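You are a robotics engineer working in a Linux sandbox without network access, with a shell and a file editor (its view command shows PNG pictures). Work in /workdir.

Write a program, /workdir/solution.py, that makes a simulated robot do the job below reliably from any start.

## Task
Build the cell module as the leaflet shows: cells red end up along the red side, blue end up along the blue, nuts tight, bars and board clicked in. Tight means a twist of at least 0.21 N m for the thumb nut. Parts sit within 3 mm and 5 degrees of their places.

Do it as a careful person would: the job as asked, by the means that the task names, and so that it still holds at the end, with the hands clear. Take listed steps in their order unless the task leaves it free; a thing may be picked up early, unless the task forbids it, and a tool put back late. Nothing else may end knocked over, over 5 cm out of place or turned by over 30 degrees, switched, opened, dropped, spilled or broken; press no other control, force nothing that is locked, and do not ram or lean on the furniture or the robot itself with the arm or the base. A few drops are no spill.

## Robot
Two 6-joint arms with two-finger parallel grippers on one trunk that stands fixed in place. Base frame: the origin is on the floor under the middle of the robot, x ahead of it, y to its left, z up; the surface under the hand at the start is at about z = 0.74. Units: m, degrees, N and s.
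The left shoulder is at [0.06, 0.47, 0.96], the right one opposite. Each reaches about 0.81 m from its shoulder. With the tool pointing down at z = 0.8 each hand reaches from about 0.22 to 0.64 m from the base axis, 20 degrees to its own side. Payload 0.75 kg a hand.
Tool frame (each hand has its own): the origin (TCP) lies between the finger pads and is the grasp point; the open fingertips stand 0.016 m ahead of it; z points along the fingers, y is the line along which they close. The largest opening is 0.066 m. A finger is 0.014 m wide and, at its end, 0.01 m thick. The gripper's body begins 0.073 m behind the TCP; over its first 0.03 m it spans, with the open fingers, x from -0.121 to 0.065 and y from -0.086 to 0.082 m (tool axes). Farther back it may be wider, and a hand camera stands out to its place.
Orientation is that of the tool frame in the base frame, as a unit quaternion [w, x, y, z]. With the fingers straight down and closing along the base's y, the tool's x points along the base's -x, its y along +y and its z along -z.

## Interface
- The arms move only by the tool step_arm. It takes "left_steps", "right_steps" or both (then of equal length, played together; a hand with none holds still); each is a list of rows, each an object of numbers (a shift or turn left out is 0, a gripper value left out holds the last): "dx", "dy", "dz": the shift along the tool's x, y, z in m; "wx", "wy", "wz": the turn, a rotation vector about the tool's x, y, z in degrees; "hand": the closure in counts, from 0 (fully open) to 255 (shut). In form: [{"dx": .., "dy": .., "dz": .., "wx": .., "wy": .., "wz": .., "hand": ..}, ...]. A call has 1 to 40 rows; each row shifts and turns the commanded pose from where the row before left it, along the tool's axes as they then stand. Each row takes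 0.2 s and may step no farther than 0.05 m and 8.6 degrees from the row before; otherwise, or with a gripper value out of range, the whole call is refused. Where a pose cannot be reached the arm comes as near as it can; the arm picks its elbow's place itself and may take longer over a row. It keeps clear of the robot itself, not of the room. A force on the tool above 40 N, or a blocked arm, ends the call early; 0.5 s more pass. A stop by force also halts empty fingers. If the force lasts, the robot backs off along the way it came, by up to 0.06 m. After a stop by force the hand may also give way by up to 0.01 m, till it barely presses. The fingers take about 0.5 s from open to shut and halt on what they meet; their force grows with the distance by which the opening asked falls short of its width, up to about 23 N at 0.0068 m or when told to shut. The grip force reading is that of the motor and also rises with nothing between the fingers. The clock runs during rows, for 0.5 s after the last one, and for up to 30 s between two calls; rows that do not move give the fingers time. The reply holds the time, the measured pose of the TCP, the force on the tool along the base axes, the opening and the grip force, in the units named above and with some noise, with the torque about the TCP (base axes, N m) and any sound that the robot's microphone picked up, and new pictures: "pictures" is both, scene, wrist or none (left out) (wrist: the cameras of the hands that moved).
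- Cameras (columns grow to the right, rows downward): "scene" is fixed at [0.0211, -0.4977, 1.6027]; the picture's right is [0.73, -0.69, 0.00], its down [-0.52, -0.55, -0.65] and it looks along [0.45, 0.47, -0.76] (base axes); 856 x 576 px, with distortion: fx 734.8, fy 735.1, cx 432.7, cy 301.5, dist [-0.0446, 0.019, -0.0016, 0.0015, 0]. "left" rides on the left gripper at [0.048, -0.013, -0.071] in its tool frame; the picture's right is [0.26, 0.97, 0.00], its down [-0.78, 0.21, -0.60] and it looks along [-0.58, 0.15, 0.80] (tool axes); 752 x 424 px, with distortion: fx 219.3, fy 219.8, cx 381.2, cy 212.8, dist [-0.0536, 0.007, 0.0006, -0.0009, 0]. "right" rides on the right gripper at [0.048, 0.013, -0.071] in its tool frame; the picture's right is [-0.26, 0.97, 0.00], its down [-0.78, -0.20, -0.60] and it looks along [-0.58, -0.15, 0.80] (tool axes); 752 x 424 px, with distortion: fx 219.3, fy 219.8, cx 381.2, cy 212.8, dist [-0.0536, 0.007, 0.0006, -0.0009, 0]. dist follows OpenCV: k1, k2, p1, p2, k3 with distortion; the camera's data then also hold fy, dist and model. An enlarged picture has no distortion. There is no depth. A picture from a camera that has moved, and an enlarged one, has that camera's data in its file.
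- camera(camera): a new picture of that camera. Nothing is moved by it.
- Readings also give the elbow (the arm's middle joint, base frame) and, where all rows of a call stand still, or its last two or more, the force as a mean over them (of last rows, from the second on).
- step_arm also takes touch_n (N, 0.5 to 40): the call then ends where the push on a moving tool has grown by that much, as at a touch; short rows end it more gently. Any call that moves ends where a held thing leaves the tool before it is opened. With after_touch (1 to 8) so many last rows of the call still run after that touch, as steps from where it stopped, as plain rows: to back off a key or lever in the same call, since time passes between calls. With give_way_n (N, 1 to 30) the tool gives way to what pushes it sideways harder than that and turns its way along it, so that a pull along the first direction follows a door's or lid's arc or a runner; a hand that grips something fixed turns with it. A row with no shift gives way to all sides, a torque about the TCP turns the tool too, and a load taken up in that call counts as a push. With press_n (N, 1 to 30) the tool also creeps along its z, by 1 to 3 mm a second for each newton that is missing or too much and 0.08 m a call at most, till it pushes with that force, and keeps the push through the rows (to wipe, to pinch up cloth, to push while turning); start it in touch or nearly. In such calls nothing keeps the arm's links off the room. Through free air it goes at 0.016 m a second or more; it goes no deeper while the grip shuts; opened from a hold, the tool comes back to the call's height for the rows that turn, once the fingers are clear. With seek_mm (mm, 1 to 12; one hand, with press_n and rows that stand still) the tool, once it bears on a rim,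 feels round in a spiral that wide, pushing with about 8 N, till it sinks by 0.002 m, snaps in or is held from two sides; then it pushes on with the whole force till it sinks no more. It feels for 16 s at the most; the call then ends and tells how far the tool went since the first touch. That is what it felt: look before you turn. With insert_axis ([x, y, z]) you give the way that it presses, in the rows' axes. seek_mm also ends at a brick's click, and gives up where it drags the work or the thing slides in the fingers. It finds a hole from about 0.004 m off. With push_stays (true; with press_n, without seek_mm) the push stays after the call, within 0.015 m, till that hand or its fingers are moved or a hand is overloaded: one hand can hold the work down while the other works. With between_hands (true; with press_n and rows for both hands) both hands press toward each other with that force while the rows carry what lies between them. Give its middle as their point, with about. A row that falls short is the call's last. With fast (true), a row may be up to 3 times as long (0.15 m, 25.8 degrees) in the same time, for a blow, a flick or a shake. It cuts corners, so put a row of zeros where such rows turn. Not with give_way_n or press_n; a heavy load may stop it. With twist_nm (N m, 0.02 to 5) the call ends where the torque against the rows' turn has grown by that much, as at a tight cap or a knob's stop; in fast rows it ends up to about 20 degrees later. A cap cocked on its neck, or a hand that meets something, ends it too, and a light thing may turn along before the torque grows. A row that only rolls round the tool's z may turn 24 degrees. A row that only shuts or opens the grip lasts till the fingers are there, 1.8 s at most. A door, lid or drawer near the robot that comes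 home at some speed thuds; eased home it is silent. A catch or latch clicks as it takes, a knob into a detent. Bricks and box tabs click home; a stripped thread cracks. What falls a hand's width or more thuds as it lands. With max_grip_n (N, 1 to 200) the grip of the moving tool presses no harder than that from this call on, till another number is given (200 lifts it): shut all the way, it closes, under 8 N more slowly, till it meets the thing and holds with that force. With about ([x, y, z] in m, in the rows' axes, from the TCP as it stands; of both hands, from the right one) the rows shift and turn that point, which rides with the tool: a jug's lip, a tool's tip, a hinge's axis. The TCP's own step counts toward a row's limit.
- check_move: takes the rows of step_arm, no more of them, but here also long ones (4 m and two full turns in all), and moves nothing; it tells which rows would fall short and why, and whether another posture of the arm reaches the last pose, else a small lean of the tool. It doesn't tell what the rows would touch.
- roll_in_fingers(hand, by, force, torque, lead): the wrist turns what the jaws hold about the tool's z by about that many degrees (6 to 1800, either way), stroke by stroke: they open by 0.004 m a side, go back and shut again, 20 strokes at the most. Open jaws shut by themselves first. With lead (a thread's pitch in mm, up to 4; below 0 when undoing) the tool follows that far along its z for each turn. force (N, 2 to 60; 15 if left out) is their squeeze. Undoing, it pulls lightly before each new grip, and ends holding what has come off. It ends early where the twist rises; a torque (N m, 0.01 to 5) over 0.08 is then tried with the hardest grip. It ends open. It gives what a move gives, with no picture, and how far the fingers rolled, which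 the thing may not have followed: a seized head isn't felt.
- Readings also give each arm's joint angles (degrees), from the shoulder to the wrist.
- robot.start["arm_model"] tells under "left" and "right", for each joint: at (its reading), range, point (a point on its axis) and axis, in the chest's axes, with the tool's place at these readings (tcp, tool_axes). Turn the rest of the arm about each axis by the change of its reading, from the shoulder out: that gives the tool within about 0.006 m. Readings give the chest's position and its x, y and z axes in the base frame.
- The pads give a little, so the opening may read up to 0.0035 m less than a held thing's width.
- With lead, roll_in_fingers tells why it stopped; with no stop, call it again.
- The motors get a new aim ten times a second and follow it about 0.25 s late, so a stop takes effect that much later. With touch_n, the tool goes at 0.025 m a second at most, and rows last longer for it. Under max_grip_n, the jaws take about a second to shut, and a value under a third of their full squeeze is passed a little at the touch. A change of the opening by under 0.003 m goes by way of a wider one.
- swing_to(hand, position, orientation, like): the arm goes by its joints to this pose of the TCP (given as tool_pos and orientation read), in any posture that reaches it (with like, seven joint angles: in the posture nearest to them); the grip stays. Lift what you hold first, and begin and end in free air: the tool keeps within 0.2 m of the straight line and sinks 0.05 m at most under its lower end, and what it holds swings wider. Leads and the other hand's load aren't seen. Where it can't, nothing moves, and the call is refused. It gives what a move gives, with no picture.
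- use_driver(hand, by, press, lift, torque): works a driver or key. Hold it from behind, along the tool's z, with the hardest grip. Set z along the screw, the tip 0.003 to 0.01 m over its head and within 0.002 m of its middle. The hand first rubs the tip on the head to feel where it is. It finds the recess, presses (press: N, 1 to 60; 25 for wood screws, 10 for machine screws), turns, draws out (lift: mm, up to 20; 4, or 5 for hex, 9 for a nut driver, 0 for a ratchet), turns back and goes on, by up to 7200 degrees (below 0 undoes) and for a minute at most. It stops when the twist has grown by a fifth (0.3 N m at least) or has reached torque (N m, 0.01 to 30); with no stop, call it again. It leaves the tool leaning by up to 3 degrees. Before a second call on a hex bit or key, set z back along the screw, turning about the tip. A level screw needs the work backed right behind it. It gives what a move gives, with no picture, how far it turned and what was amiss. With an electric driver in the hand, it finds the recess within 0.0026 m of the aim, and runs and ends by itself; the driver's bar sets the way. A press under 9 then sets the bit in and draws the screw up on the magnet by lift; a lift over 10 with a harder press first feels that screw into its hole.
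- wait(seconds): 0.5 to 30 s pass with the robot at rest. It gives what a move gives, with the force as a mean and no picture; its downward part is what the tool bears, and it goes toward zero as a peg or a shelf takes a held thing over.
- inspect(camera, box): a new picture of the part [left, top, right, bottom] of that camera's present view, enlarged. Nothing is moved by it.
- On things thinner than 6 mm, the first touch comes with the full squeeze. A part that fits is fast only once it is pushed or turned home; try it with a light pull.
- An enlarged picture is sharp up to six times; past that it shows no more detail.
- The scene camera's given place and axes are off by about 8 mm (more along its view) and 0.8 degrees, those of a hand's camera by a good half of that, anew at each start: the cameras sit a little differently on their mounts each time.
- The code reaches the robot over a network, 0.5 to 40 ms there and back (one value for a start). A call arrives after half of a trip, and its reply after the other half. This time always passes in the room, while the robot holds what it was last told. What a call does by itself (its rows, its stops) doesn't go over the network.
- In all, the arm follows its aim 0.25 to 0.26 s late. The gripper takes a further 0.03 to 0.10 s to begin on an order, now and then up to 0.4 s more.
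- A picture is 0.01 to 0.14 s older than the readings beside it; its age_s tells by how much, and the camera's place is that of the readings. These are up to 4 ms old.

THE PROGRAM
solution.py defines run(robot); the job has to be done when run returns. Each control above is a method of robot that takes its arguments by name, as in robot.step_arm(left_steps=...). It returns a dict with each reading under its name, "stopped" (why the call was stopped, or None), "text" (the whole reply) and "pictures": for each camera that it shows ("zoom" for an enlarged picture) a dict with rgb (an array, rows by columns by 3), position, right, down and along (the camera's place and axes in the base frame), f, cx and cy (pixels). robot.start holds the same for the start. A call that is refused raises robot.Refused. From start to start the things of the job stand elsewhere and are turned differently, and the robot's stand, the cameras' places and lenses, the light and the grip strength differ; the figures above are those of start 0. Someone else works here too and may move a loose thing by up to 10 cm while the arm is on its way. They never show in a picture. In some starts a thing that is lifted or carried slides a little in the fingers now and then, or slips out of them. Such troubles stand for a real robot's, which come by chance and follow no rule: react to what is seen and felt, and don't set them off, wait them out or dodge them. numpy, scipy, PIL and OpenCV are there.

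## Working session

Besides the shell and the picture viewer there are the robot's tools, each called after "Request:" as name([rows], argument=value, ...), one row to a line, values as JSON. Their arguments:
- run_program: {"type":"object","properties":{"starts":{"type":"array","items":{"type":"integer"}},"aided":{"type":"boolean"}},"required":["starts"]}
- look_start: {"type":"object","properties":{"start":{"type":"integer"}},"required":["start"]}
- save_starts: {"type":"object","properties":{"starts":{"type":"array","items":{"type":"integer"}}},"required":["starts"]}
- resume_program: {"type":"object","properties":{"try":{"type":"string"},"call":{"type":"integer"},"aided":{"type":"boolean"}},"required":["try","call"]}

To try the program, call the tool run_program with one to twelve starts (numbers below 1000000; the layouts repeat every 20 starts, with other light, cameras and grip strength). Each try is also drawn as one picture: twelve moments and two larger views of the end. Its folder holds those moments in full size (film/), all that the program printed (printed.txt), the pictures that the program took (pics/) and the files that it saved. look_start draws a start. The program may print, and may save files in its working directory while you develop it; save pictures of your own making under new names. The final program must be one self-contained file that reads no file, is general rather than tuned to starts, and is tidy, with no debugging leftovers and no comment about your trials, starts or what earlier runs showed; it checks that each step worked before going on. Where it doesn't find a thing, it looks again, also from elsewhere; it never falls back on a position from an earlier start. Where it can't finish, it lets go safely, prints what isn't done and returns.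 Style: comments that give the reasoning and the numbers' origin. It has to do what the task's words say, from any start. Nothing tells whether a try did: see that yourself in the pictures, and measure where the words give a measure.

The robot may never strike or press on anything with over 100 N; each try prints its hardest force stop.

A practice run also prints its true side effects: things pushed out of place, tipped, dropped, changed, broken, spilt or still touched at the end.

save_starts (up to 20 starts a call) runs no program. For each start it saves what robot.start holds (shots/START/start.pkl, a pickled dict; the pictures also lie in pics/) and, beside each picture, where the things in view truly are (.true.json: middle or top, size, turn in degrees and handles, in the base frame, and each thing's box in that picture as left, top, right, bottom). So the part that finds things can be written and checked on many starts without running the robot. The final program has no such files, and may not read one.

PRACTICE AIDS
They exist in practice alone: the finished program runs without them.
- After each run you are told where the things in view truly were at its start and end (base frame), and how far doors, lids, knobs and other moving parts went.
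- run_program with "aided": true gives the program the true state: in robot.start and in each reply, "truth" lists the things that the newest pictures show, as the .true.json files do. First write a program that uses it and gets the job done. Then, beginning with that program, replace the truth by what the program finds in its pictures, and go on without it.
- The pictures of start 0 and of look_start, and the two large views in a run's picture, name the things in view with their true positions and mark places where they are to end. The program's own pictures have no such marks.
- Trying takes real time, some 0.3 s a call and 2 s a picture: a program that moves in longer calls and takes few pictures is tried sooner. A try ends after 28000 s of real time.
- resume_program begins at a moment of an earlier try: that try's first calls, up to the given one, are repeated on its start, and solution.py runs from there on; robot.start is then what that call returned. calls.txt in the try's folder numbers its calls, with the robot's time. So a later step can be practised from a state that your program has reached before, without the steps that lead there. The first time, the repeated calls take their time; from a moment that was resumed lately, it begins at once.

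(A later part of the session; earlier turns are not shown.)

```bash
cd /workdir; cat src/p1_geom.py src/p2_shapes.py
```

```text
import functools
import itertools
import re

import cv2
import numpy as np
from scipy.spatial.transform import Rotation

cv2.setNumThreads(1)
MM = 1e-3
DEG = np.pi / 180
TABLE = 0.74
EYE = np.eye(3)
UP = EYE[2]
inv = np.linalg.inv
norm = np.linalg.norm


# ---------------------------------------------------------------- poses

def turn(vector):
    return cv2.Rodrigues(np.asarray(vector, float))[0]


def turn_of(matrix):
    return Rotation.from_matrix(matrix).as_rotvec()


def rx(a):
    return turn([a, 0, 0])


def ry(a):
    return turn([0, a, 0])


def rz(a):
    return turn([0, 0, a])


def pose(rotation=EYE, place=(0, 0, 0)):
    m = np.eye(4)
    m[:3, :3], m[:3, 3] = rotation, place
    return m


def shift(x=0.0, y=0.0, z=0.0):
    return pose(EYE, (x, y, z))


def apply(m, points):
    return np.asarray(points) @ m[:3, :3].T + m[:3, 3]


def nudged(m, d):
    """Pose m shifted by d[:3] and turned by d[3:] about its own origin, in the outer axes."""
    return pose(turn(d[3:]) @ m[:3, :3], m[:3, 3] + d[:3])


def gap(a, b):
    """The nudge that takes pose b to pose a."""
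    return np.r_[a[:3, 3] - b[:3, 3], turn_of(a[:3, :3] @ b[:3, :3].T)]


def yaw_of(m):
    return np.arctan2(m[1, 0], m[0, 0])


def first(entry):
    return entry[0]


def wrap(a):
    return (a + np.pi) % (2 * np.pi) - np.pi


def unit(v):
    return v / np.maximum(norm(v, axis=-1, keepdims=True), 1e-12)


def spread(*sigmas):
    return np.diag(np.square(sigmas))


def root(covariance):
    values, vectors = np.linalg.eigh(covariance)
    return vectors * np.sqrt(np.maximum(values, 0))


def carry(lever):
    """Takes a nudge of a rigid body about one point to the same nudge about a point lever away."""
    m = np.eye(6)
    m[:3, 3:] = np.cross(EYE, lever).T
    return m


def both(rotation):
    return np.kron(np.eye(2), rotation)


# ---------------------------------------------------------------- shapes of the parts

WOOD, RED, BLUE, GOLD, GREEN, PAD, BLACK, SLATE, GREY, METAL, WHITE, COPPER, DOT, HIDDEN = range(14)


class Shape:
    """A part as boxes (colour, x0, x1, y0, y1, z0, z1), upright cylinders (colour, x, y, r, z0, z1)
    and bores (x, y, r, z0, z1) through them, all given in mm, with its origin under its middle."""

    def __init__(self, boxes=(), cylinders=(), bores=()):
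        boxes = np.array(boxes, float).reshape(-1, 7)
        cylinders = np.array(cylinders, float).reshape(-1, 6)
        self.colours = np.r_[boxes[:, 0], cylinders[:, 0]].astype(int)
        self.low = np.minimum(boxes[:, 1::2], boxes[:, 2::2]) * MM
        self.high = np.maximum(boxes[:, 1::2], boxes[:, 2::2]) * MM
        self.cylinders = cylinders[:, 1:] * MM
        self.bores = np.array(bores, float).reshape(-1, 5) * MM
        self.points, self.tangents, self.tints = self._edges()
        self.skin = self.edges_from((1, 0.3, 0))[0]
        self.middle = (self.points.min(0) + self.points.max(0)) / 2
        self.radius = norm(self.points - self.middle, axis=1).max() + MM

    def _edges(self):
        points, tangents, tints = [], [], []
        for low, high, colour in zip(self.low, self.high, self.colours):
            for axis in range(3):
                n = int(np.clip((high[axis] - low[axis]) / (3 * MM), 2, 24))
                for ends in itertools.product((low, high), repeat=2):
                    p = np.empty((n, 3))
                    p[:, axis] = low[axis] + (high[axis] - low[axis]) * (np.arange(n) + 0.5) / n
                    for k in (0, 1):
                        p[:, (axis + 1 + k) % 3] = ends[k][(axis + 1 + k) % 3]
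                    points.append(p)
                    tangents.append(np.tile(EYE[axis], (n, 1)))
                    tints += [colour] * n
        colours = [*self.colours[len(self.low):], *[METAL] * len(self.bores)]
        for (x, y, r, z0, z1), colour in zip(np.r_[self.cylinders, self.bores], colours):
            a = np.linspace(0, 2 * np.pi, 28 if r > 8 * MM else 12, endpoint=False) + 0.1
            for z in (z0, z1) if z1 - z0 > 0.5 * MM else (z1,):
                points.append(np.c_[x + r * np.cos(a), y + r * np.sin(a), z + 0 * a])
                tangents.append(np.c_[-np.sin(a), np.cos(a), 0 * a])
                tints += [colour] * len(a)
        return np.concatenate(points), np.concatenate(tangents), np.array(tints)

    def edges_from(self, eye):
        """Points and tangents on the fixed edges and on the cylinders' outlines as seen from eye."""
        points, tangents = [self.points], [self.tangents]
        for x, y, r, z0, z1 in self.cylinders:
            away = np.hypot(eye[0] - x, eye[1] - y)
            n = int((z1 - z0) / (2.5 * MM))
            if n and away > 1.05 * r:
                z = z0 + (z1 - z0) * (np.arange(n) + 0.5) / n
                for side in (-1, 1):
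                    a = np.arctan2(eye[1] - y, eye[0] - x) + side * np.arccos(r / away)
                    points.append(np.c_[x + r * np.cos(a) + 0 * z, y + r * np.sin(a) + 0 * z, z])
                    tangents.append(np.tile(UP, (n, 1)))
        return np.concatenate(points), np.concatenate(tangents)

    @staticmethod
    def _span_in_cylinders(rows, eye, rays):
        ox, oy = eye[0] - rows[:, 0], eye[1] - rows[:, 1]
        a = rays[:, :1] ** 2 + rays[:, 1:2] ** 2
        b = rays[:, :1] * ox + rays[:, 1:2] * oy
        root = np.sqrt(np.maximum(b * b - a * (ox * ox + oy * oy - rows[:, 2] ** 2), 0))
        t0, t1 = (rows[:, 3] - eye[2]) / rays[:, 2:], (rows[:, 4] - eye[2]) / rays[:, 2:]
        return (np.maximum((-b - root) / a, np.minimum(t0, t1)),
                np.minimum((-b + root) / a, np.maximum(t0, t1)))

    def cast(self, eye, rays):
        """Distance (inf for a miss) and colour of the first surface along each unit ray."""
        rays = np.where(np.abs(rays) < 1e-7, 1e-7, rays)
        enter, leave = self._span_in_cylinders(self.cylinders, eye, rays)
        if len(self.low):
            t0, t1 = (self.low - eye) / rays[:, None], (self.high - eye) / rays[:, None]
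            enter = np.c_[np.minimum(t0, t1).max(2), enter]
            leave = np.c_[np.maximum(t0, t1).min(2), leave]
        for start, end in zip(*(t.T for t in self._span_in_cylinders(self.bores, eye, rays))):
            k = np.flatnonzero(end > start)
            inside = (enter[k] > start[k, None] - 1e-6) & (enter[k] < end[k, None])
            enter[k] = np.where(inside, end[k, None], enter[k])
        enter[(enter > leave - 1e-7) | (enter < 0)] = np.inf
        nearest = enter.argmin(1)
        return enter[np.arange(len(rays)), nearest], self.colours[nearest]

    def distance(self, points):
        """How far each point lies outside the part (bores count as solid)."""
        p = points[:, None]
        c = self.cylinders
        to_boxes = norm(np.maximum(np.maximum(self.low - p, p - self.high), 0), axis=2)
        to_cylinders = np.hypot(np.maximum(norm(p[..., :2] - c[:, :2], axis=2) - c[:, 2], 0),
                                np.maximum(np.maximum(c[:, 3] - p[..., 2], p[..., 2] - c[:, 4]), 0))
        return np.c_[to_boxes, to_cylinders].min(1)


SIDES = (-1, 1)
POLES = ((-1, RED), (1, BLUE))
SOCKETS_X, SOCKETS_Y, STUDS_X, FRAMES_Y, DOT_PITCH = (-39, -13, 13, 39), 24, 70, 27.5, 13.33


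def bar_shape(colour):
    """Upright faces of copper mirror what is near: the bar's sole the table, and its post the knob."""
    return Shape([(WOOD, -50, 50, -7, 7, 0, 3), (colour, -50, 50, -7, 7, 3, 10.3)],
                 [(colour, 0, 0, 6.4, 10.3, 24.8), (HIDDEN, 0, 0, 2.9, 24.8, 30.5), (COPPER, 0, 0, 2.9, 30.5, 30.6)])


# Sizes as measured on enlarged pictures of the parts. The holders have their red side at -y.
SHAPES = {
    "holder": Shape(
        [(METAL, -85, 85, -45, 45, 0, 5.7)]
        + [(BLACK, -52, 52, s * 10.4, s * 38, 5.7, 18.8) for s in SIDES]
        + [(BLACK, s * 50.5, s * 56, -10.4, 10.4, 5.7, 18.8) for s in SIDES]
        + [(c, -52, 52, s * 38, s * 44.5, 5.7, 18.8) for s, c in POLES],
        [(METAL, s * STUDS_X, 0, 3.9, 5.7, 96) for s in SIDES],
        [(x, s * SOCKETS_Y, 11, 5.7, 18.8) for s in SIDES for x in SOCKETS_X]),
    "top": Shape(
        [(WHITE, -57.6, 57.6, -38.8, 38.8, 8, 12.9), (HIDDEN, -52, 52, -37.3, 37.3, 0, 8),
         (WHITE, -82, 82, -14, 14, 8, 12.9), (WHITE, -25, 25, -6.8, 6.8, 12.9, 31.6),
         (HIDDEN, -20.8, 20.8, -2.2, 2.2, 31.6, 31.7)]
        + [(c, -53.4, 53.4, s * y, s * (y + 3), 12.9, 17.7) for s, c in POLES for y in (17, 35)]
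        + [(c, t * 50.4, t * 53.4, s * 20, s * 35, 12.9, 17.7) for s, c in POLES for t in SIDES],
        [], [(s * STUDS_X, 0, 4.5, 8, 12.9) for s in SIDES]),
    "rack": Shape([(SLATE, -100, 100, -55, 55, 0, 21.7)], [],
                  [(x, s * 27.5, 11.7, 5, 21.7) for x in (-75, -25, 25, 75) for s in SIDES]),
    # An A3 card; it is known by the plan of the module that is printed at its lower right.
    "leaflet": Shape(
        [(HIDDEN, -210, 210, 0, 299, -3, 0), (WHITE, 12, 186, 4, 84, 0, 0.05), (GREY, 34, 164, 10, 77, 0, 0.1),
         (RED, 60, 138.5, 11, 30, 0, 0.2), (BLUE, 60, 138.5, 57, 76, 0, 0.2)],
        [(GOLD, x, 43.5, 12, 0, 0.2) for x in (46.8, 151.8)]),
    # The strip's bevels and upright faces mirror what is near: the pads, and lower down the table.
    "strip": Shape(
        [(WOOD, -50, 50, -10, 10, 0, 18), (HIDDEN, -50, 50, -10, 10, 18, 43), (METAL, -49, 49, -9, 9, 43, 44)]
        + [(PAD, -48, 48, s * 10, s * 12.4, 18, 39.8) for s in SIDES],
        [(DOT, i * DOT_PITCH, 0, 3.4, 44, 44.1) for i in range(-3, 4)]),
    "red bar": bar_shape(RED),
    "blue bar": bar_shape(BLUE),
    "board": Shape([(GREEN, -20, 20, -2, 2, 0, 35.3), (HIDDEN, -8, 8, -3.7, 3.7, 9, 28.3)]),
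    "stand": Shape([(SLATE, -34, 34, -20, 20, 0, 4.9)]
                   + [(SLATE, -26, 26, s * 2.5, s * 8, 4.9, 15) for s in SIDES]
                   + [(SLATE, s * 20.5, s * 26, -2.5, 2.5, 4.9, 15) for s in SIDES]),
    "nut": Shape([], [(GOLD, 0, 0, 15.2, 5.4, 18.4), (HIDDEN, 0, 0, 12, 0, 5.4),
                      (HIDDEN, 0, 0, 4.5, 18.4, 18.5)]),
    "cell": Shape([], [(BLUE, 0, 0, 10.35, 0.3, 13.2), (GREY, 0, 0, 10.35, 13.2, 56.5), (RED, 0, 0, 10.35, 56.5, 69.7),
                       (METAL, 0, 0, 4.6, 69.7, 69.8), (METAL, 0, 0, 7, 0.2, 0.3)]),
}
# From nearby, a cell's bare chamfers show as well.
CLOSE_UPS = {"cell": Shape([], [
    (BLUE, 0, 0, 10.45, 1, 13.2), (GREY, 0, 0, 10.45, 13.2, 56.5), (RED, 0, 0, 10.45, 56.5, 69),
    (GREY, 0, 0, 10.4, 0.8, 69.2), (GREY, 0, 0, 9.85, 0.3, 69.7),
    (BLUE, 0, 0, 9.2, 0, 0.3), (GREY, 0, 0, 7, -0.1, 0), (RED, 0, 0, 9.2, 69.7, 70), (GREY, 0, 0, 4.6, 70, 70.1)])}
# Rows of like features also fit one place along.
PITCHES = {"strip": DOT_PITCH * MM}
COUNTS = {kind: {"cell": 8, "nut": 2}.get(kind, 1) for kind in SHAPES}
ROUND = ("cell", "nut")
CELL_LENGTH = 70 * MM
RACK_FLOOR = 5 * MM
BACKDROP = Shape([(GREY, -900, 900, -900, 900, 0, 1)])
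COLLAR = Shape([(SLATE, -30, 30, -15, 15, 0, 15)])


def lying(rotation, height):
    return pose(rotation, (0, 0, height * MM))


# The ways a part can rest on the table, the one in which it is laid out first, each with the colour
# that gives it away and a point (mm, in the part's frame) where that colour shows from above.
RESTS = {
    "leaflet": [(lying(rx(60 * DEG), 2), BLUE, (99, 66, 0))],
    "holder": [(shift(), RED, (0, -41, 19))],
    "top": [(shift(), RED, (0, -36, 18))],
    "rack": [(shift(), SLATE, (0, 0, 22))],
    "strip": [(shift(), PAD, (0, 11, 36)), (lying(rx(90 * DEG), 11), PAD, (0, 12, 28))],
    "red bar": [(shift(), RED, (25, 0, 10)), (lying(rx(90 * DEG), 7), RED, (25, 7, 7))],
    "blue bar": [(shift(), BLUE, (25, 0, 10)), (lying(rx(90 * DEG), 7), BLUE, (25, 7, 7))],
    "board": [(lying(EYE, 6), GREEN, (14, 0, 33)), (lying(rx(90 * DEG), 3.5), GREEN, (14, 2, 18))],
    "nut": [(shift(), GOLD, (0, 0, 18)), (lying(rx(180 * DEG), 18.5), GOLD, (0, 0, 5))],
    "cell": [(shift(), RED, (0, 0, 68)), (lying(rx(180 * DEG), 70), BLUE, (0, 0, 2)),
             (lying(rx(90 * DEG), 10.5), RED, (0, 8, 63))],
}
```

```bash
cd /workdir; cat src/p3_view.py src/p4_kin.py
```

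```text
# ---------------------------------------------------------------- pictures

# Each colour as a mean and a spread of (log red/green, log blue/green, log brightness), all taken
# against the bare table in the same picture, which cancels exposure and colour cast.
LOOKS = np.array([
    [0.00, 0.00, -0.12, 0.03, 0.035, 0.24],   # WOOD
    [0.82, 0.05, -0.58, 0.25, 0.10, 0.38],    # RED
    [-0.35, 0.56, -0.60, 0.16, 0.13, 0.38],   # BLUE
    [0.11, -0.58, -0.28, 0.10, 0.16, 0.40],   # GOLD
    [-0.61, -0.33, -1.10, 0.16, 0.16, 0.35],  # GREEN
    [-0.25, 0.25, -0.48, 0.06, 0.07, 0.28],   # PAD
    [-0.04, 0.14, -1.35, 0.09, 0.11, 0.38],   # BLACK
    [-0.05, 0.15, -0.80, 0.06, 0.07, 0.32],   # SLATE
    [-0.05, 0.14, -0.72, 0.06, 0.07, 0.36],   # GREY
    [-0.06, 0.13, 0.02, 0.06, 0.07, 0.35],    # METAL
    [-0.05, 0.10, 0.08, 0.05, 0.05, 0.20],    # WHITE
    [0.32, -0.18, -0.50, 0.18, 0.16, 0.40],   # COPPER
    [-0.04, 0.13, -0.85, 0.08, 0.10, 0.30],   # DOT
    [0.00, 0.00, 0.00, 1.00, 1.00, 1.00],     # HIDDEN: shaded recesses, never matched
], np.float32)
_CONTRAST = norm((LOOKS[:, None, :3] - LOOKS[:, :3]) / np.hypot(LOOKS[:, None, 3:], LOOKS[:, 3:]), axis=2)
DISTINCT = _CONTRAST > 1.3
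DISTINCT[HIDDEN] = DISTINCT[:, HIDDEN] = False


def features(rgb):
    logs = np.log(np.maximum(rgb, 0) + 0.06)
    return np.stack([logs[..., 0] - logs[..., 1], logs[..., 2] - logs[..., 1],
                     np.log(np.maximum(rgb.mean(-1), 0) + 0.06) - 0.058], -1)


def unlikeness(feats, colours):
    look = LOOKS[colours]
    return np.square((feats - look[..., :3]) / look[..., 3:]).sum(-1)


def likeness(feats, colours):
    """1 for a pixel that looks just like the colour, 0.5 at about three spreads from it."""
    return 1 / (1 + np.square(unlikeness(feats, colours) / 9))


class View:
    """One picture as a pinhole camera that stands where the map has the hand's camera."""

    def __init__(self, picture, camera):
        self.camera, self.pose = camera, camera.pose
        self.f, self.centre = picture["f"], np.array([picture["cx"], picture["cy"]])
        self.rgb = np.asarray(picture["rgb"])
        self.size = np.array(self.rgb.shape[1::-1])
        self.free = np.ones(self.rgb.shape[:2], np.uint8)
        if picture.get("dist") is not None:
            k = np.array([[self.f, 0, self.centre[0]], [0, self.f, self.centre[1]], [0, 0, 1]])
            lens = k.copy()
            lens[1, 1] = picture["fy"]
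            maps = cv2.initUndistortRectifyMap(lens, np.asarray(picture["dist"], float), None, k,
                                               tuple(self.size), cv2.CV_32FC1)
            self.rgb = cv2.remap(self.rgb, *maps, cv2.INTER_CUBIC)
        self.wood = np.ones(3, np.float32)
        self.maps, self.backdrop = {}, []

    @property
    def eye(self):
        return self.pose[:3, 3]

    def depth(self, points):
        return (points - self.eye) @ self.pose[:3, 2]

    def scale(self, point):
        """Pixels to the metre at this point."""
        return self.f / max(self.depth(point), 0.03)

    def project(self, points):
        local = (np.asarray(points) - self.eye) @ self.pose[:3, :3]
        return self.centre + self.f * local[..., :2] / np.maximum(local[..., 2:], 5 * MM)

    def rays(self, pixels):
        flat = (np.asarray(pixels) - self.centre) / self.f
        return unit(np.concatenate([flat, np.ones(flat.shape[:-1] + (1,))], -1) @ self.pose[:3, :3].T)

    def onto(self, pixels, height):
        rays = self.rays(pixels)
        return self.eye + rays * (height - self.eye[2]) / np.minimum(rays[..., 2:], -1e-3)

    def shows(self, pixels):
        at = np.clip(np.rint(pixels), 0, self.size - 1).astype(int)
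        inside = ((pixels > 2) & (pixels < self.size - 3)).all(-1)
        return inside & (self.free[at[..., 1], at[..., 0]] > 0)

    def sees(self, points):
        return self.shows(self.project(points)) & (self.depth(points) > 0.02)

    def colours(self, pixels):
        """Colours at a 2-D array of pixels, relative to the table's."""
        at = np.ascontiguousarray(pixels, np.float32)
        return cv2.remap(self.rgb, at, None, cv2.INTER_LINEAR, borderMode=cv2.BORDER_REPLICATE) / self.wood

    def rate(self, points, colours, blur):
        """How much the picture, blurred by so many pixels, has these colours at these points.
        What it doesn't show counts as undecided."""
        if not self.maps:
            small = cv2.resize(self.rgb, None, fx=0.5, fy=0.5, interpolation=cv2.INTER_AREA)
            feats = features(small / self.wood)
            off = np.stack([unlikeness(feats, c) for c in range(HIDDEN)], -1)
            maps = np.exp((off.min(-1, keepdims=True) - off) / 8) / (1 + np.square(off / 12))
            maps[cv2.resize(self.free, small.shape[1::-1], interpolation=cv2.INTER_NEAREST) == 0] = 0.3
            maps[[0, -1]] = maps[:, [0, -1]] = 0.3
            self.maps[0] = maps
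        level = int(np.clip(np.rint(np.log2(max(blur, 1))), 0, 3))
        if level not in self.maps:
            widened = cv2.dilate(self.maps[0], cv2.getStructuringElement(cv2.MORPH_ELLIPSE, (2 * level + 1,) * 2))
            self.maps[level] = cv2.GaussianBlur(widened, (0, 0), 2 ** level / 2.5)
        maps = self.maps[level]
        at = np.clip(self.project(points) / 2 + 0.25, 0, np.array(maps.shape[1::-1]) - 1).astype(np.int32)
        return maps[at[..., 1], at[..., 0], colours]

    def mask(self, points, where=True):
        """Rule out the pixels behind the convex hull of these points, or some of them."""
        pixels, hull = np.clip(self.project(points), -2e4, 2e4), np.zeros_like(self.free)
        cv2.fillConvexPoly(hull, cv2.convexHull(np.rint(pixels).astype(np.int32)), 1)
        self.free[(hull > 0) & where] = 0

    def balance(self, fallback):
        """Take the table's colour from the warm, bright pixels that look at the work area."""
        grid = np.stack(np.meshgrid(*(np.arange(4, n - 4, 6) for n in self.size)), -1).reshape(-1, 2)
        spot = self.onto(grid, TABLE)
        keep = self.shows(grid) & (np.abs(spot[:, :2] - [0.46, 0]) < [0.24, 0.58]).all(1)
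        rgb = self.rgb[grid[keep, 1], grid[keep, 0]].astype(np.float32) + 1
        red, blue = rgb[:, 0] / rgb[:, 1], rgb[:, 2] / rgb[:, 1]
        rgb = rgb[(red > 0.98) & (red < 1.3) & (blue > 0.65) & (blue < 0.96) & (rgb[:, 1] > 70)]
        enough = len(rgb) > 150
        self.wood = np.median(rgb[rgb[:, 1] >= np.percentile(rgb[:, 1], 40)], 0) if enough else fallback
        return self.wood


class Solid:
    """A shape at a pose."""

    def __init__(self, shape, where):
        self.shape, self.pose = shape, where

    @property
    def middle(self):
        return apply(self.pose, self.shape.middle)

    def distance(self, points):
        return self.shape.distance(apply(inv(self.pose), points))


def first_hits(solids, eye, rays):
    """Distance and colour of what each ray meets first; the table is taken to lie behind all."""
    depth, colour = np.full(len(rays), np.inf), np.full(len(rays), WOOD)
    for solid in solids:
        to = solid.middle - eye
        k = np.flatnonzero(np.square(rays @ to) > to @ to - solid.shape.radius ** 2)
        if len(k):
            d, c = solid.shape.cast(apply(inv(solid.pose), eye), rays[k] @ solid.pose[:3, :3])
            nearer = d < depth[k]
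            depth[k[nearer]], colour[k[nearer]] = d[nearer], c[nearer]
    return depth, colour


class Outline:
    """The visible edges of one solid that have a clearly different colour on either side."""

    def __init__(self, view, solid, others):
        self.view, self.solid = view, solid
        points, tangents = solid.shape.edges_from(apply(inv(solid.pose), view.eye))
        world = apply(solid.pose, points)
        # Faces seen at a grazing angle mirror the table, so edges that run away from the eye are left out.
        facing = np.abs((unit(world - view.eye) @ solid.pose[:3, :3] * tangents).sum(1)) < 0.93
        k = np.flatnonzero(view.sees(world) & facing)
        depth = first_hits([solid] + others, view.eye, unit(world[k] - view.eye))[0]
        k = k[depth > norm(world[k] - view.eye, axis=1) - 0.6 * MM]
        pixels = view.project(world[k])
        along = unit(view.project(world[k] + 0.1 * MM * tangents[k] @ solid.pose[:3, :3].T) - pixels)
        normals = np.c_[along[:, 1], -along[:, 0]]
        probes = pixels[:, None] + np.array([-2.6, -0.5, 0.5, 2.6])[:, None] * normals[:, None]
        seen = first_hits([solid] + others, view.eye, view.rays(probes.reshape(-1, 2)))[1].reshape(-1, 4)
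        good = (seen[:, 0] == seen[:, 1]) & (seen[:, 2] == seen[:, 3]) & DISTINCT[seen[:, 1], seen[:, 2]]
        self.points, self.normals, self.colours = points[k[good]], normals[good], seen[good, 1:3]
        self.found, self.weights = pixels[good], np.zeros(good.sum())

    def match(self, reach):
        """Seek each edge along its normal, up to reach pixels from where it should lie."""
        view = self.view
        pixels = view.project(apply(self.solid.pose, self.points))
        steps = np.arange(-reach - 3, reach + 4)
        line = pixels[:, None] + steps[:, None] * self.normals[:, None]
        along = self.normals[:, None, ::-1] * [0.7, -0.7]
        rgb = (view.colours(line + along) + view.colours(line - along)) / 2
        before, after = features((rgb[:, :-6] + rgb[:, 1:-5]) / 2), features((rgb[:, 5:-1] + rgb[:, 6:]) / 2)
        a, b = self.colours[:, :1], self.colours[:, 1:]
        # What should be table may as well be floor, shadow or an arm, so it need not look like wood.
        fits = (np.maximum(likeness(before, a), 0.4 * (a == WOOD))
                * np.maximum(likeness(after, b), 0.4 * (b == WOOD)))
        scale = np.hypot(LOOKS[a, 3:], LOOKS[b, 3:])
        wanted = (LOOKS[b, :3] - LOOKS[a, :3]) / scale
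        change = ((after - before) / scale * wanted).sum(-1) / np.square(wanted).sum(-1)
        steep = norm(rgb[:, 4:-2] - rgb[:, 2:-4], axis=2)
        score = fits * np.clip(change / 0.7, 0, 1) * np.minimum(steep / 0.12, 1) * view.shows(line[:, 3:-3])
        best = (score * (1 + 0.3 * np.sqrt(steep)) / (1 + 0.5 * np.square(steps[3:-3] / reach))).argmax(1)
        rows = np.arange(len(pixels))
        near = rgb[rows[:, None], best[:, None] + np.arange(7)] ** GAMMA
        slope = np.square(np.maximum((np.diff(near, axis=1) * (near[:, 5:6] - near[:, 1:2])).sum(-1), 0))
        offset = steps[best] + slope @ (np.arange(6) + 0.5) / (slope.sum(1) + 1e-12)
        self.found = pixels + offset[:, None] * self.normals
        self.weights = np.where(score[rows, best] > 0.2, score[rows, best], 0)

    def misses(self):
        """Pixel error of each edge, with its derivatives by a nudge of the solid."""
        view = self.view
        world = apply(self.solid.pose, self.points)
        pixels = view.project(world)
        slant = ((pixels - view.centre) * self.normals).sum(1)
        grad = np.c_[view.f * self.normals, -slant] @ view.pose[:3, :3].T / view.depth(world)[:, None]
        return (((self.found - pixels) * self.normals).sum(1),
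                np.c_[grad, np.cross(world - self.solid.pose[:3, 3], grad)])

    def agreement(self):
        """The share of the edges that were found within 1.5 pixels or about half a millimetre."""
        if not len(self.points):
            return 0.0
        near = max(1.5, 0.55 * MM * self.view.scale(apply(self.solid.pose, self.points.mean(0))))
        return np.mean((self.weights > 0) & (np.abs(self.misses()[0]) < near))


GAMMA = 1.0
FEWEST_EDGES = 12


def fit(view, solid, doubt, others, outline_type=Outline, guess=None):
    """Move the solid within its doubt till its edges lie on the picture's.

    Returns the outline, and the picture's evidence on the nudge from the solid's first pose as an
    information matrix and vector."""
    home, basis = solid.pose, root(doubt)
    if guess is not None:
        x = np.linalg.lstsq(basis, gap(guess, home), rcond=None)[0]
    else:
        x = align(view, solid, basis, others) if outline_type is Outline else np.zeros(6)
    solid.pose = nudged(home, basis @ x)
    for reach in (8, 4, 3, 2) if outline_type is Outline else (40, 25, 14, 8, 4, 3, 2):
        if reach in (40, 8, 3):
            outline = outline_type(view, solid, others)
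        if len(outline.points) < FEWEST_EDGES:
            return outline, np.zeros((6, 6)), np.zeros(6)
        outline.match(reach)
        for width in (0.6 * reach, 0.35 * reach, 0.25 * reach):
            miss, jacobian = outline.misses()
            w = outline.weights / (1 + np.square(miss / max(width, 0.6)))
            # Neighbouring edge points err alike, so a solid counts as 40 points at most.
            w *= 40 / max(outline.weights.sum(), 40) / max(0.15 * reach, 0.45) ** 2
            information = jacobian.T @ (jacobian * w[:, None])
            evidence = jacobian.T @ (w * miss) + information @ basis @ x
            x = np.linalg.solve(np.eye(6) + basis.T @ information @ basis, basis.T @ evidence)
            solid.pose = nudged(home, basis @ x)
    return outline, information, evidence


class Swatches:
    """Some visible points well inside each colour of a solid and of the table round it."""

    def __init__(self, solid, others, eye, count, ground=True):
        rng = np.random.default_rng(0)
        edges = solid.shape.points[solid.shape.tints != HIDDEN]
        near = apply(solid.pose, edges[rng.integers(len(edges), size=400)])
        rays = unit(near + rng.normal(0, 5 * MM, near.shape) - eye)
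        depth, colour = first_hits([solid], eye, rays)
        keep = (first_hits(others, eye, rays)[0] >= depth) & (colour != HIDDEN) & (ground | (colour != WOOD))
        depth = np.where(colour == WOOD, norm(near - eye, axis=1), depth)
        points, colour = (eye + rays * depth[:, None])[keep], colour[keep]
        # The vivid colours come in stripes only 3 mm wide; the others leave more room.
        margin = np.where((colour >= RED) & (colour <= PAD), 0.7 * MM, 1.6 * MM)
        for step in (1, 1, 1), (1, -1, -1), (-1, 1, -1), (-1, -1, 1):
            colour[first_hits([solid], eye, unit(points + np.outer(margin, step) - eye))[1] != colour] = HIDDEN
        groups = [np.flatnonzero(colour == c)[:count] for c in range(HIDDEN) if (colour == c).sum() > 2]
        k = np.concatenate(groups + [np.zeros(0, int)])
        self.points, self.colours = points[k], colour[k]
        member = self.colours[:, None] == np.unique(self.colours)
        self.means = member / np.maximum(member.sum(0), 1)

    def score(self, rates):
        """Every colour has to be there, so their shares count by their geometric mean."""
        return np.exp(np.log(rates @ self.means + 0.02).sum(-1) / max(self.means.shape[1], 2))

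    def merit(self, view):
        """The score over the points that a picture shows."""
        shown = view.sees(self.points)
        weights = self.means * shown[:, None]
        weights = weights[:, np.count_nonzero(weights, axis=0) > 2]
        shares = view.rate(self.points, self.colours, 1) @ weights / weights.sum(0)
        return np.exp(np.log(shares + 0.02).mean()) if len(shares) else 0.5


def align(view, solid, basis, others):
    """Rough search by colour, for errors too large for the edges: it draws nudges from the doubt,
    keeps the best, and draws again round them. Returns the best in units of the basis."""
    rng = np.random.default_rng(0)
    mean, width = np.zeros(6), np.eye(6) * 1.2
    reach = (norm(basis[:3]) + solid.shape.radius * norm(basis[3:])) * view.scale(solid.middle)
    if reach < 3:
        return mean
    swatches = Swatches(solid, others, view.eye, 30)
    arms = (swatches.points - solid.pose[:3, 3]).T
    for blur, draws in ((4, int(np.clip(reach ** 2, 1500, 30000))), (2, 500), (1, 400), (1, 300))[int(reach < 10):]:
        x = mean + rng.normal(size=(draws, 6)) @ width.T
        d = x @ basis.T
        moved = (Rotation.from_rotvec(d[:, 3:]).as_matrix() @ arms).transpose(0, 2, 1)
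        score = swatches.score(view.rate(moved + solid.pose[:3, 3] + d[:, None, :3], swatches.colours, blur))
        best = x[np.argsort(0.006 * np.square(x).sum(1) - score)[:16]]
        mean = best[:4].mean(0) if blur < 4 else best[0]
        width = root(np.cov(best.T) * 0.7 + np.eye(6) * (blur / reach) ** 2)
    return mean


# ---------------------------------------------------------------- the arms' geometry

# Read off robot.start["arm_model"]: each joint's axis, and its place in the frame of the one before.
AXES = (2, 1, 1, 2, 1, 2)
LINKS = ((0, 0, 0), (0, 0, 0), (0.05955, 0, 0.3), (0, 0, 0.2), (0, 0, 0.1), (0, 0, 0.1047))
HAND = 0.095
UPPER_ARM, FOREARM, WRIST_TO_TCP = np.hypot(0.05955, 0.3), 0.3, 0.1047 + HAND
ELBOW_CRANK = np.arctan2(0.05955, 0.3)
DOWN = np.diag([-1.0, 1.0, -1.0])
WIDEST = 0.066
# The fingertips' middle lies this far towards the camera from the tool's axis, as the pictures show.
FINGER_X = 3.4 * MM
HAND_BODY = list(itertools.product((-0.121, 0.065), (-0.086, 0.082), (-0.073, -0.2)))


def frames(q):
    """The frames of the six joints and of the tool, from the shoulder."""
    m, out = np.eye(4), []
    for angle, axis, link in zip(q, AXES, LINKS):
        m = m @ pose(turn(angle * EYE[axis]), link)
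        out.append(m)
    return out + [m @ shift(z=HAND)]


def angles(tool):
    """The joint angles, elbow up, for tool poses given from the shoulder; nan beyond reach."""
    x, y, z = np.moveaxis(tool[..., :3, 3] - WRIST_TO_TCP * tool[..., :3, 2], -1, 0)
    cosine = (x * x + y * y + z * z - UPPER_ARM ** 2 - FOREARM ** 2) / (2 * UPPER_ARM * FOREARM)
    bend, swing = np.arccos(np.where(np.abs(cosine) <= 1, cosine, np.nan)), np.arctan2(y, x)
    lift = np.arctan2(np.hypot(x, y), z) - np.arctan2(FOREARM * np.sin(bend), UPPER_ARM + FOREARM * cosine)
    sin, cos = np.sin(lift + bend), np.cos(lift + bend)
    forearm = np.stack([cos * np.cos(swing), cos * np.sin(swing), -sin, -np.sin(swing), np.cos(swing), 0 * sin,
                        sin * np.cos(swing), sin * np.sin(swing), cos], -1)
    w = forearm.reshape(forearm.shape[:-1] + (3, 3)) @ tool[..., :3, :3]
    return np.stack([swing, lift - ELBOW_CRANK, bend + ELBOW_CRANK, np.arctan2(w[..., 1, 2], w[..., 0, 2]),
                     np.arccos(np.clip(w[..., 2, 2], -1, 1)), np.arctan2(w[..., 2, 1], -w[..., 2, 0])], -1)


def jacobian(links, point):
    """The nudge at a point of the hand for a turn of each joint."""
    axes = np.array([m[:3, axis] for m, axis in zip(links, AXES)])
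    return np.c_[np.cross(axes, point - np.array([m[:3, 3] for m in links[:6]])), axes].T


def finger_hulls(opening, margin):
    """Corners of convex pieces that cover the fingers: each a wedge with a knuckle on the camera's side."""
    hulls = []
    for side in SIDES:
        hulls.append([(FINGER_X + s * (5 * MM + margin + 0.23 * back), side * (opening / 2 + y), 0.016 - back)
                      for back in (-1.5 * margin, 0.075) for s in SIDES
                      for y in (-0.75 * margin, MM + margin + 0.45 * max(back, 0))])
        hulls.append([(FINGER_X + x + margin, side * (opening / 2 + y), z) for y in (-0.5 * margin, 0.036)
                      for x, z in ((0.019, -0.028), (0.027, -0.04), (0.028, -0.06), (0, -0.07), (-0.03, -0.06))])
    return hulls


class FingerOutline(Outline):
    """The edges near the open fingertips that the hand's own camera sees against the table."""

    def __init__(self, view, solid, others):
        self.view, self.solid = view, solid
        back, across = np.linspace(2, 24, 12), np.linspace(-3.5, 3.5, 8)
        half = WIDEST / 2 / MM
        lines = []
        for side in SIDES:
            lines += [(np.c_[-5 - 0.21 * back, side * half + 0 * back, 15 - back], (-1, -side, 0)),
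                      (np.c_[5 + 0.21 * back, side * (half + 1 + 0.39 * back), 15 - back], (1, side, 0.5)),
                      (np.c_[across, side * half + 0 * across, 15 + 0 * across], (0, -side, 0.3))]
        lines = [(line * MM + (FINGER_X, 0, 0), np.array(outward) * MM) for line, outward in lines]
        normals = []
        for line, outward in lines:
            begin, end, out = view.project(apply(solid.pose, [line[0], line[-1], line[0] + outward]))
            normal = unit(end - begin)[::-1] * [1, -1]
            normals += [normal * np.sign(normal @ (out - begin))] * len(line)
        self.points, self.normals = np.concatenate([line for line, _ in lines]), np.array(normals)
        self.colours = np.tile([BLACK, WOOD], (len(normals), 1))
```

```bash
cd /workdir; cat src/p5_map.py src/p6_eye.py
```

```text
# ---------------------------------------------------------------- the map

class Body:
    """Anything that the map places: a pose in its parent's frame, with slots for that pose's error."""

    def __init__(self, parent, local):
        self.parent, self.local, self.slots = parent, local, None

    @property
    def pose(self):
        return self.local if self.parent is None else self.parent.pose @ self.local

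    def correct(self, error):
        self.local = nudged(self.local, error)

    def leverage(self):
        """The nudge of this body for an error in each slot of the map."""
        rows, axes = np.zeros((6, Map.SLOTS)), EYE
        if self.parent is not None:
            above = self.parent.pose
            rows, axes = carry(self.pose[:3, 3] - above[:3, 3]) @ self.parent.leverage(), above[:3, :3]
        rows[:, self.slots] = both(axes)
        return rows


class Chain(Body):
    """An arm. Its tool is not where the motors say: each joint is off by a fixed angle and by one
    that grows with the load on it, and the shoulder stands a little shifted and tilted."""

    # The task gives 2 to 6 degrees for the sum of them at the tool.
    DOUBT = spread(*[1.3 * DEG] * 3, *[2.5 * DEG] * 3, *[6 * MM] * 3, *[0.7 * DEG] * 2, 0.02, 0.02, 0.1, 0.1)

    def __init__(self, shoulder):
        super().__init__(None, np.eye(4))
        self.shoulder, self.errors, self.q = shoulder, np.zeros(15), np.zeros(6)

    def foot(self):
        return pose(turn([*self.errors[9:11], 0]), self.shoulder + self.errors[6:9])

    @staticmethod
    def load(q):
        """The lever of the hand's weight about the four joints that can bear it."""
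        links = frames(q)
        return jacobian(links, apply(links[5], (-0.015, 0, 0)))[2, 1:5]

    def offsets(self, q):
        return self.errors[:6] + np.r_[0, self.errors[11:] * self.load(q), 0]

    def tool_at(self, q):
        return self.foot() @ frames(q + self.offsets(q))[-1]

    def angles_for(self, tool):
        q = angles(inv(self.foot()) @ tool)
        return None if np.isnan(q).any() else q - self.offsets(q - self.errors[:6])

    def place(self, q):
        self.q, self.local = q, self.tool_at(q)

    def correct(self, error):
        self.errors = self.errors + error
        self.place(self.q)

    def leverage(self):
        foot, point = self.foot(), self.local[:3, 3]
        joints = jacobian([foot @ m for m in frames(self.q + self.offsets(self.q))], point)
        rows = np.zeros((6, Map.SLOTS))
        rows[:, self.slots] = np.c_[joints, carry(point - foot[:3, 3])[:, :5], joints[:, 1:5] * self.load(self.q)]
        return rows


class Part(Body, Solid):
    def __init__(self, kind, where):
        super().__init__(None, where)
        self.kind, self.shape = kind, SHAPES[kind]

    def snapshot(self):
        return Solid(self.shape, self.pose)


def flat_doubt(sideways, turned):
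    """The doubt of a part that rests on something level."""
    return spread(sideways, sideways, 0.2 * MM, 0.1 * DEG, 0.1 * DEG, turned)


UNSEEN, GONE, DOUBTFUL, THERE = range(4)


class Map:
    """One Kalman filter over both arms' errors, the cameras' mounts and the poses of all parts,
    so that every picture both calibrates the arm and places the parts that it shows."""

    SLOTS = 240
    AREA = np.array([[0.2, -0.64], [0.84, 0.64]])

    def __init__(self):
        self.doubt = np.zeros((self.SLOTS, self.SLOTS))
        self.bodies, self.suspects, self.templates, self.verdicts = [], [], {}, {}

    def add(self, body, doubt):
        taken = [slot for b in self.bodies for slot in b.slots]
        body.slots = np.setdiff1d(np.arange(self.SLOTS), taken)[:len(doubt)]
        self.bodies.append(body)
        self.loosen(body, doubt, keep=0)
        return body

    def remove(self, body):
        self.bodies.remove(body)

    def loosen(self, body, doubt, keep=1.0):
        self.doubt[body.slots] *= keep
        self.doubt[:, body.slots] *= keep
        self.doubt[np.ix_(body.slots, body.slots)] += doubt

    def attach(self, part, parent, local, doubt):
        part.parent, part.local = parent, local
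        self.loosen(part, doubt, keep=0)

    def parts(self, kind=None):
        found = [b for b in self.bodies if isinstance(b, Part) and kind in (None, b.kind) and b not in self.suspects]
        return sorted(found, key=lambda part: list(SHAPES).index(part.kind))

    def solids(self, but=()):
        return [part.snapshot() for part in self.parts() if part not in but]

    def between(self, body, camera):
        """Leverage on the pose of a body as a camera sees it."""
        return body.leverage() - carry(body.pose[:3, 3] - camera.pose[:3, 3]) @ camera.leverage()

    def absorb(self, rows, information, evidence):
        cross = self.doubt @ rows.T
        gain = cross @ inv(np.eye(len(rows)) + information @ rows @ cross)
        error = gain @ evidence
        self.doubt -= gain @ information @ cross.T
        self.doubt = (self.doubt + self.doubt.T) / 2
        for body in self.bodies:
            body.correct(error[body.slots])

    def locate(self, view, part, new=False, strict=False):
        """Fit one part to the picture and learn from it, if enough of its edges and colours agree.
        Says whether it is THERE, GONE, DOUBTFUL or, with too little of it in view, UNSEEN."""
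        solid, rows = part.snapshot(), self.between(part, view.camera)
        others = view.backdrop or self.solids(but=[part])
        if view.scale(solid.middle) > 1.4 / MM:
            solid.shape = CLOSE_UPS.get(part.kind, part.shape)
        marks = apply(solid.pose, solid.shape.points[solid.shape.tints != HIDDEN][::3])
        screens = [p for p in self.parts() if p is not part and p.kind not in ("rack", "stand")]
        clear = first_hits(screens, view.eye, unit(marks - view.eye))[0] > norm(marks - view.eye, axis=1)
        shown = (view.sees(marks) & clear).mean()
        if shown < (0.15 if not new else 0.6 if solid.shape.radius > 0.08 else 0.75):
            return UNSEEN
        leeway = spread(*[0.5 * MM] * 3, *[0.3 * DEG] * 3)
        outline, information, evidence = fit(view, solid, rows @ self.doubt @ rows.T + leeway, others)
        if len(outline.points) < FEWEST_EDGES:
            return UNSEEN
        aliased = part.kind in PITCHES and part.parent is None and outline.agreement() < 0.95
        for slip in SIDES if aliased else ():
            along = shift(slip * PITCHES[part.kind])
            rival = Solid(solid.shape, part.pose @ along)
            result = fit(view, rival, rows @ self.doubt @ rows.T + leeway, others, guess=solid.pose @ along)
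            if len(result[0].points) > 0.7 * len(outline.points) and result[0].agreement() > outline.agreement() + 0.05:
                (outline, information, evidence), solid = result, rival
                part.local = part.local @ along
                self.loosen(part, flat_doubt(5 * MM, DEG))
                break
        if new and any(p.distance(solid.middle[None])[0] < 4 * MM for p in screens):
            return UNSEEN
        agreement, merit = outline.agreement(), Swatches(solid, others, view.eye, 30).merit(view)
        self.report(view, part, outline, agreement, shown, merit)
        strict = strict or new or self.uncertainty(view, part) > 0.012
        if agreement + max(merit - 0.75, 0) < (0.75 if strict else 0.6) or merit < (0.55 if strict else 0.35):
            return UNSEEN if shown < 0.5 else GONE if agreement < 0.35 and merit < 0.4 else DOUBTFUL
        # The shapes are right to about 0.15 mm, which limits how well their size tells their distance.
        ray = solid.middle - view.eye
        blur = spread(*[0.1 * MM] * 3, *[0.15 * MM / solid.shape.radius] * 3)
        blur[:3, :3] += np.outer(ray, ray) * (0.2 * MM / solid.shape.radius) ** 2
        softer = inv(np.eye(6) + information @ blur * (400 if part.kind == "leaflet" else 1))
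        self.absorb(rows, softer @ information, softer @ evidence)
        view.pose = view.camera.pose
        return THERE

    def seek(self, view, part, slide):
        """Look for a member of the module up to about twice slide from where the map has it, and
        take the rest of the module along. Returns whether it was found."""
        base, basis = part.parent or part, root(flat_doubt(slide, 5 * slide))
        home, x = base.local, align(view, part.snapshot(), basis, self.solids(but=[part]))
        base.local = nudged(part.pose, basis @ x) @ inv(part.pose) @ home
        self.loosen(base, flat_doubt(9 * MM, 3 * DEG))
        found = self.locate(view, part) == THERE
        if not found:
            base.local = home
        return found

    def bare(self, view, solid):
        """Whether the picture shows nothing but table where a solid would stand, and 10 mm round it."""
        steps = np.arange(-0.1, 0.1, 3 * MM)
        points = np.stack(np.meshgrid(solid.middle[0] + steps, solid.middle[1] + steps, TABLE), -1).reshape(-1, 3)
        points = points[solid.distance(points) < 0.01]
        hidden = first_hits(self.solids(), view.eye, unit(points - view.eye))[0] < np.inf
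        points = points[view.sees(points) & ~hidden]
        share = (view.rate(points, WOOD, 2) > 0.25).mean() if len(points) else 1
        self.report_bare(share, len(points))
        return share > 0.75

    def report_bare(self, *args):
        pass

    def report(self, *args):
        pass

    def uncertainty(self, view, part):
        rows = self.between(part, view.camera)[:2]
        return np.sqrt(np.trace(rows @ self.doubt @ rows.T))

    def template(self, kind, way, towards):
        """Swatches of a resting part, for the nearest of a few directions from which it may be seen."""
        key = (kind, way, *towards)
        if key not in self.templates:
            solid = Solid(SHAPES[kind], RESTS[kind][way][0])
            eye = solid.middle + 0.4 * rz(towards[0] * 30 * DEG) @ ry(towards[1] * 15 * DEG) @ UP
            # A cell may stand in the rack, and the board in its stand, which hide their feet.
            housed = way == 0 and kind in ("cell", "board")
            cover = [Solid(COLLAR, shift())] if housed else []
            self.templates[key] = Swatches(solid, cover, eye, 36 if kind == "rack" else 16, ground=not housed)
        return self.templates[key]

    def guesses(self, view, kind, way):
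        """Poses at which the picture has the colours of this kind of part, the best first."""
        rest, colour, key = RESTS[kind][way]
        key = apply(rest, np.array(key) * MM)
        upright = kind in ROUND and abs(rest[2, 2]) > 0.9
        step = (8 if kind == "rack" else 2 if upright else 4) * MM
        spots = np.stack(np.meshgrid(*(np.arange(a, b, step) for a, b in self.AREA.T), TABLE + key[2]), -1)
        spots = spots[view.sees(spots)]
        blur = min(step, 3 * MM) * 0.8 * view.f / (view.eye[2] - TABLE)
        spots = spots[view.rate(spots, colour, blur) > 0.45]
        depth, behind = first_hits(self.solids(), view.eye, unit(spots - view.eye))
        spots = spots[(depth > norm(spots - view.eye, axis=1) + 4 * MM) & (behind != colour) & (behind != HIDDEN)]
        to = unit(view.eye - spots)
        bins = np.rint(np.c_[np.arctan2(to[:, 1], to[:, 0]) / (30 * DEG), np.arccos(to[:, 2]) / (15 * DEG)])
        found = []
        for azimuth, slant in np.unique(bins, axis=0):
            here = spots[(bins == (azimuth, slant)).all(1)]
            for yaw in np.arange(0, 360, 360 if upright else 6):
                swatches, axes = self.template(kind, way, (round(azimuth - yaw / 30) % 12, slant)), rz(yaw * DEG)
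                if colour not in swatches.colours:
                    continue
                points = here[:, None] + (swatches.points - key) @ axes.T
                scores = swatches.score(view.rate(points, swatches.colours, blur))
                found += [(scores[i], pose(axes, here[i] - axes @ key) @ rest)
                          for i in np.argsort(-scores)[:400 if upright else 4] if scores[i] > 0.45]
        kept = []
        for score, where in sorted(found, key=lambda guess: -guess[0]):
            middle = apply(where, SHAPES[kind].middle)
            if all(norm(middle - other) > 0.018 for other in kept):
                kept.append(middle)
                yield score, where

    def discover(self, view, kind, fallen, unsettled):
        """Add the parts of this kind that the picture shows and the map lacks."""
        for way in range(len(RESTS[kind]) if fallen else min(len(RESTS[kind]), 1)):
            failures = 0
            for score, where in self.guesses(view, kind, way) if self.lacks(kind) else ():
                where = self.raised(kind, where, view)
                middle = apply(where, SHAPES[kind].middle)[None]
                if any(p.distance(middle)[0] < (0.04 if p in unsettled and p.kind == kind else 4 * MM)
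                       for p in self.parts() if p.kind not in ("rack", "stand")):
                    continue
                part = self.add(Part(kind, where), flat_doubt(5 * MM, 4 * DEG))
                part.score = score
                self.tie(part, view)
                new = [part]
                if kind == "board" and way == 0 and self.lacks("stand"):
                    new.append(self.add(Part("stand", shift(z=-6 * MM)), flat_doubt(MM, DEG)))
                    new[1].parent = part
                if self.locate(view, part, new=True) == THERE:
                    for other in new[1:]:
                        self.rebase(other, None)
                else:
                    failures += 1
                    for body in new:
                        self.remove(body)
                if failures > 4 or not self.lacks(kind):
                    break

    def lacks(self, kind):
        return COUNTS[kind] - len(self.parts(kind))

    def rebase(self, part, parent):
        """Let a part ride with another parent, staying where it is and as well known as it is."""
        rows, where = part.leverage(), part.pose
        if parent is not None:
            rows = both(parent.pose[:3, :3].T) @ self.between(part, parent)
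            where = inv(parent.pose) @ where
        part.parent, part.local = parent, where
        self.derive(part, rows, 0)

    def derive(self, part, rows, own):
        cross = rows @ self.doubt
        self.doubt[part.slots], self.doubt[:, part.slots] = cross, cross.T
        self.doubt[np.ix_(part.slots, part.slots)] = own + cross @ rows.T

    def tie(self, part, view):
        """A new part was placed through the camera, so it shares the camera's errors on the table."""
        ray = part.pose[:3, 3] - view.eye
        onto = np.zeros((6, 6))
        onto[:3, :3], onto[5, 5] = EYE - np.outer(ray, UP) / ray[2], 1
        self.derive(part, onto @ carry(ray) @ view.camera.leverage(), self.doubt[np.ix_(part.slots, part.slots)])

    def raised(self, kind, where, view):
        """A cell that stands in the rack stands on its floor."""
        for rack in self.parts("rack") if kind == "cell" else ():
            if rack.distance(where[None, :3, 3])[0] < 2 * MM:
                ray = apply(where, (0, 0, CELL_LENGTH)) - view.eye
                return shift(*ray * RACK_FLOOR / ray[2]) @ where
        return where

    def study(self, view, fallen=False):
        """Check the known parts against a picture, large and unlike ones first, drop the loose ones
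        that are gone, and add new ones. Returns the parts that it confirmed."""
        self.verdicts = verdicts = {}
        tried = {}
        for part in 2 * self.parts():
            unsure = self.uncertainty(view, part)
            # While the camera is unsure by a good part of the cells' spacing, one could pass for another.
            vague = unsure > 0.012 and part.kind in ("cell", "stand")
            if not (vague or verdicts.get(part) == THERE or unsure > 0.6 * tried.get(part, np.inf)):
                verdicts[part], tried[part] = self.locate(view, part), unsure
        known = self.parts()
        unsettled = [part for part in known if self.uncertainty(view, part) > 0.008]
        # A part that doesn't fit stands aside, so that it can be found anew if it was shifted or misread.
        self.suspects = [part for part in known if verdicts.get(part) in (GONE, DOUBTFUL) and part.parent is None
                         and not any(other.parent is part for other in known)
                         and (part.kind not in ROUND or part not in unsettled)][:8]
        for kind in RESTS:
            self.discover(view, kind, fallen, unsettled)
        new = [part for part in self.parts() if part not in known]
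        while self.suspects:
            part = self.suspects.pop()
            replaced = any(p.kind == part.kind and norm(p.middle - part.middle) < 0.02 for p in new)
            if replaced or self.lacks(part.kind) < 0 or verdicts[part] == GONE and part not in unsettled:
                self.remove(part)
        return new + [part for part in known if verdicts.get(part) == THERE]


# ---------------------------------------------------------------- an arm as the map knows it

def pose_in(reply, side):
    return pose(Rotation.from_quat(np.roll(reply[side + "_orientation"], -1)).as_matrix(), reply[side + "_tool_pos"])


def camera_in(picture):
    axes = np.array([picture[k] for k in ("right", "down", "along")]).T
    return pose(Rotation.from_matrix(axes).as_matrix(), picture["position"])


class Limb:
    """Where an arm's tool and camera truly are, and what its camera shows."""

    # What the arm's model leaves unexplained; it changes as the posture does.
    SLACK = spread(*[0.6 * MM] * 3, *[0.15 * DEG] * 3)

    def __init__(self, start, world, side):
        self.world, self.side, self.other, self.offering = world, side, None, False
        self.shoulder = np.add(start["chest position"], start["arm_model"][side]["point"][1])
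        self.outward = np.sign(self.shoulder[1])
        self.chain = world.add(Chain(self.shoulder), Chain.DOUBT)
        self.tool = world.add(Body(self.chain, np.eye(4)), self.SLACK)
        self.mount = inv(pose_in(start, side)) @ camera_in(start["pictures"][side])
        self.camera = world.add(Body(self.tool, self.mount), spread(*[4 * MM] * 3, *[0.4 * DEG] * 3))
        self.opening, self.wood = start[side + "_grip_width"], np.array([190, 172, 145], np.float32)
        self.follow(pose_in(start, side))

    def follow(self, reading):
        """Take over a tool pose as the motors read it."""
        q = angles(shift(*-self.shoulder) @ reading)
        keep = 0.95 * np.exp(-norm(q - self.chain.q) / 0.8)
        self.chain.place(q)
        self.tool.local = nudged(np.eye(4), keep * gap(self.tool.local, np.eye(4)))
        self.world.loosen(self.tool, (1 - keep ** 2) * self.SLACK, keep)

    def view_of(self, picture):
        """A picture of this hand's camera, placed by the readings that came with it."""
        self.follow(camera_in(picture) @ inv(self.mount))
        view = View(picture, self.camera)
        self.hide_hands(view)
        self.wood = view.balance(self.wood)
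        return view

    def hide_hands(self, view):
        view.free[:] = 1
        # The fingers are black, and lie so near the lens that their hulls cover much more than they do.
        dark = cv2.morphologyEx(np.uint8((view.rgb < 0.42 * self.wood).all(2)), cv2.MORPH_OPEN, np.ones((5, 5)))
        for hull in finger_hulls(self.opening, 2 * MM):
            view.mask(apply(self.tool.pose, hull), cv2.dilate(dark, np.ones((9, 9))) > 0)
        # A hand that offers a cell lies behind it, and is as dull in colour as the room.
        if self.other.offering:
            view.backdrop = [Solid(BACKDROP, view.pose @ shift(z=view.depth(self.other.tool.pose[:3, 3]) + 0.05))]
        for hull in finger_hulls(self.other.opening, 2 * MM) + [HAND_BODY] * (not self.other.offering):
            corners = apply(self.other.tool.pose, hull)
            if view.depth(corners).min() > 0.01:
                view.mask(corners)

    def find_mount(self, view):
        """Learn how the camera sits on the hand from where it sees the open fingertips."""
        view.free[:] = 1
        rows = self.world.between(self.tool, self.camera)
        doubt = rows @ self.world.doubt @ rows.T
        solid = Solid(None, self.tool.pose)
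        outline, information, evidence = fit(view, solid, doubt, [], FingerOutline)
        self.world.report(view, None, outline, outline.agreement(), 1, 1)
        if outline.agreement() > 0.6:
            softer = inv(np.eye(6) + information @ spread(*[0.4 * MM] * 3, *[2 * DEG] * 3))
            self.world.absorb(rows, softer @ information, softer @ evidence)
            view.pose = self.camera.pose
        self.hide_hands(view)
```

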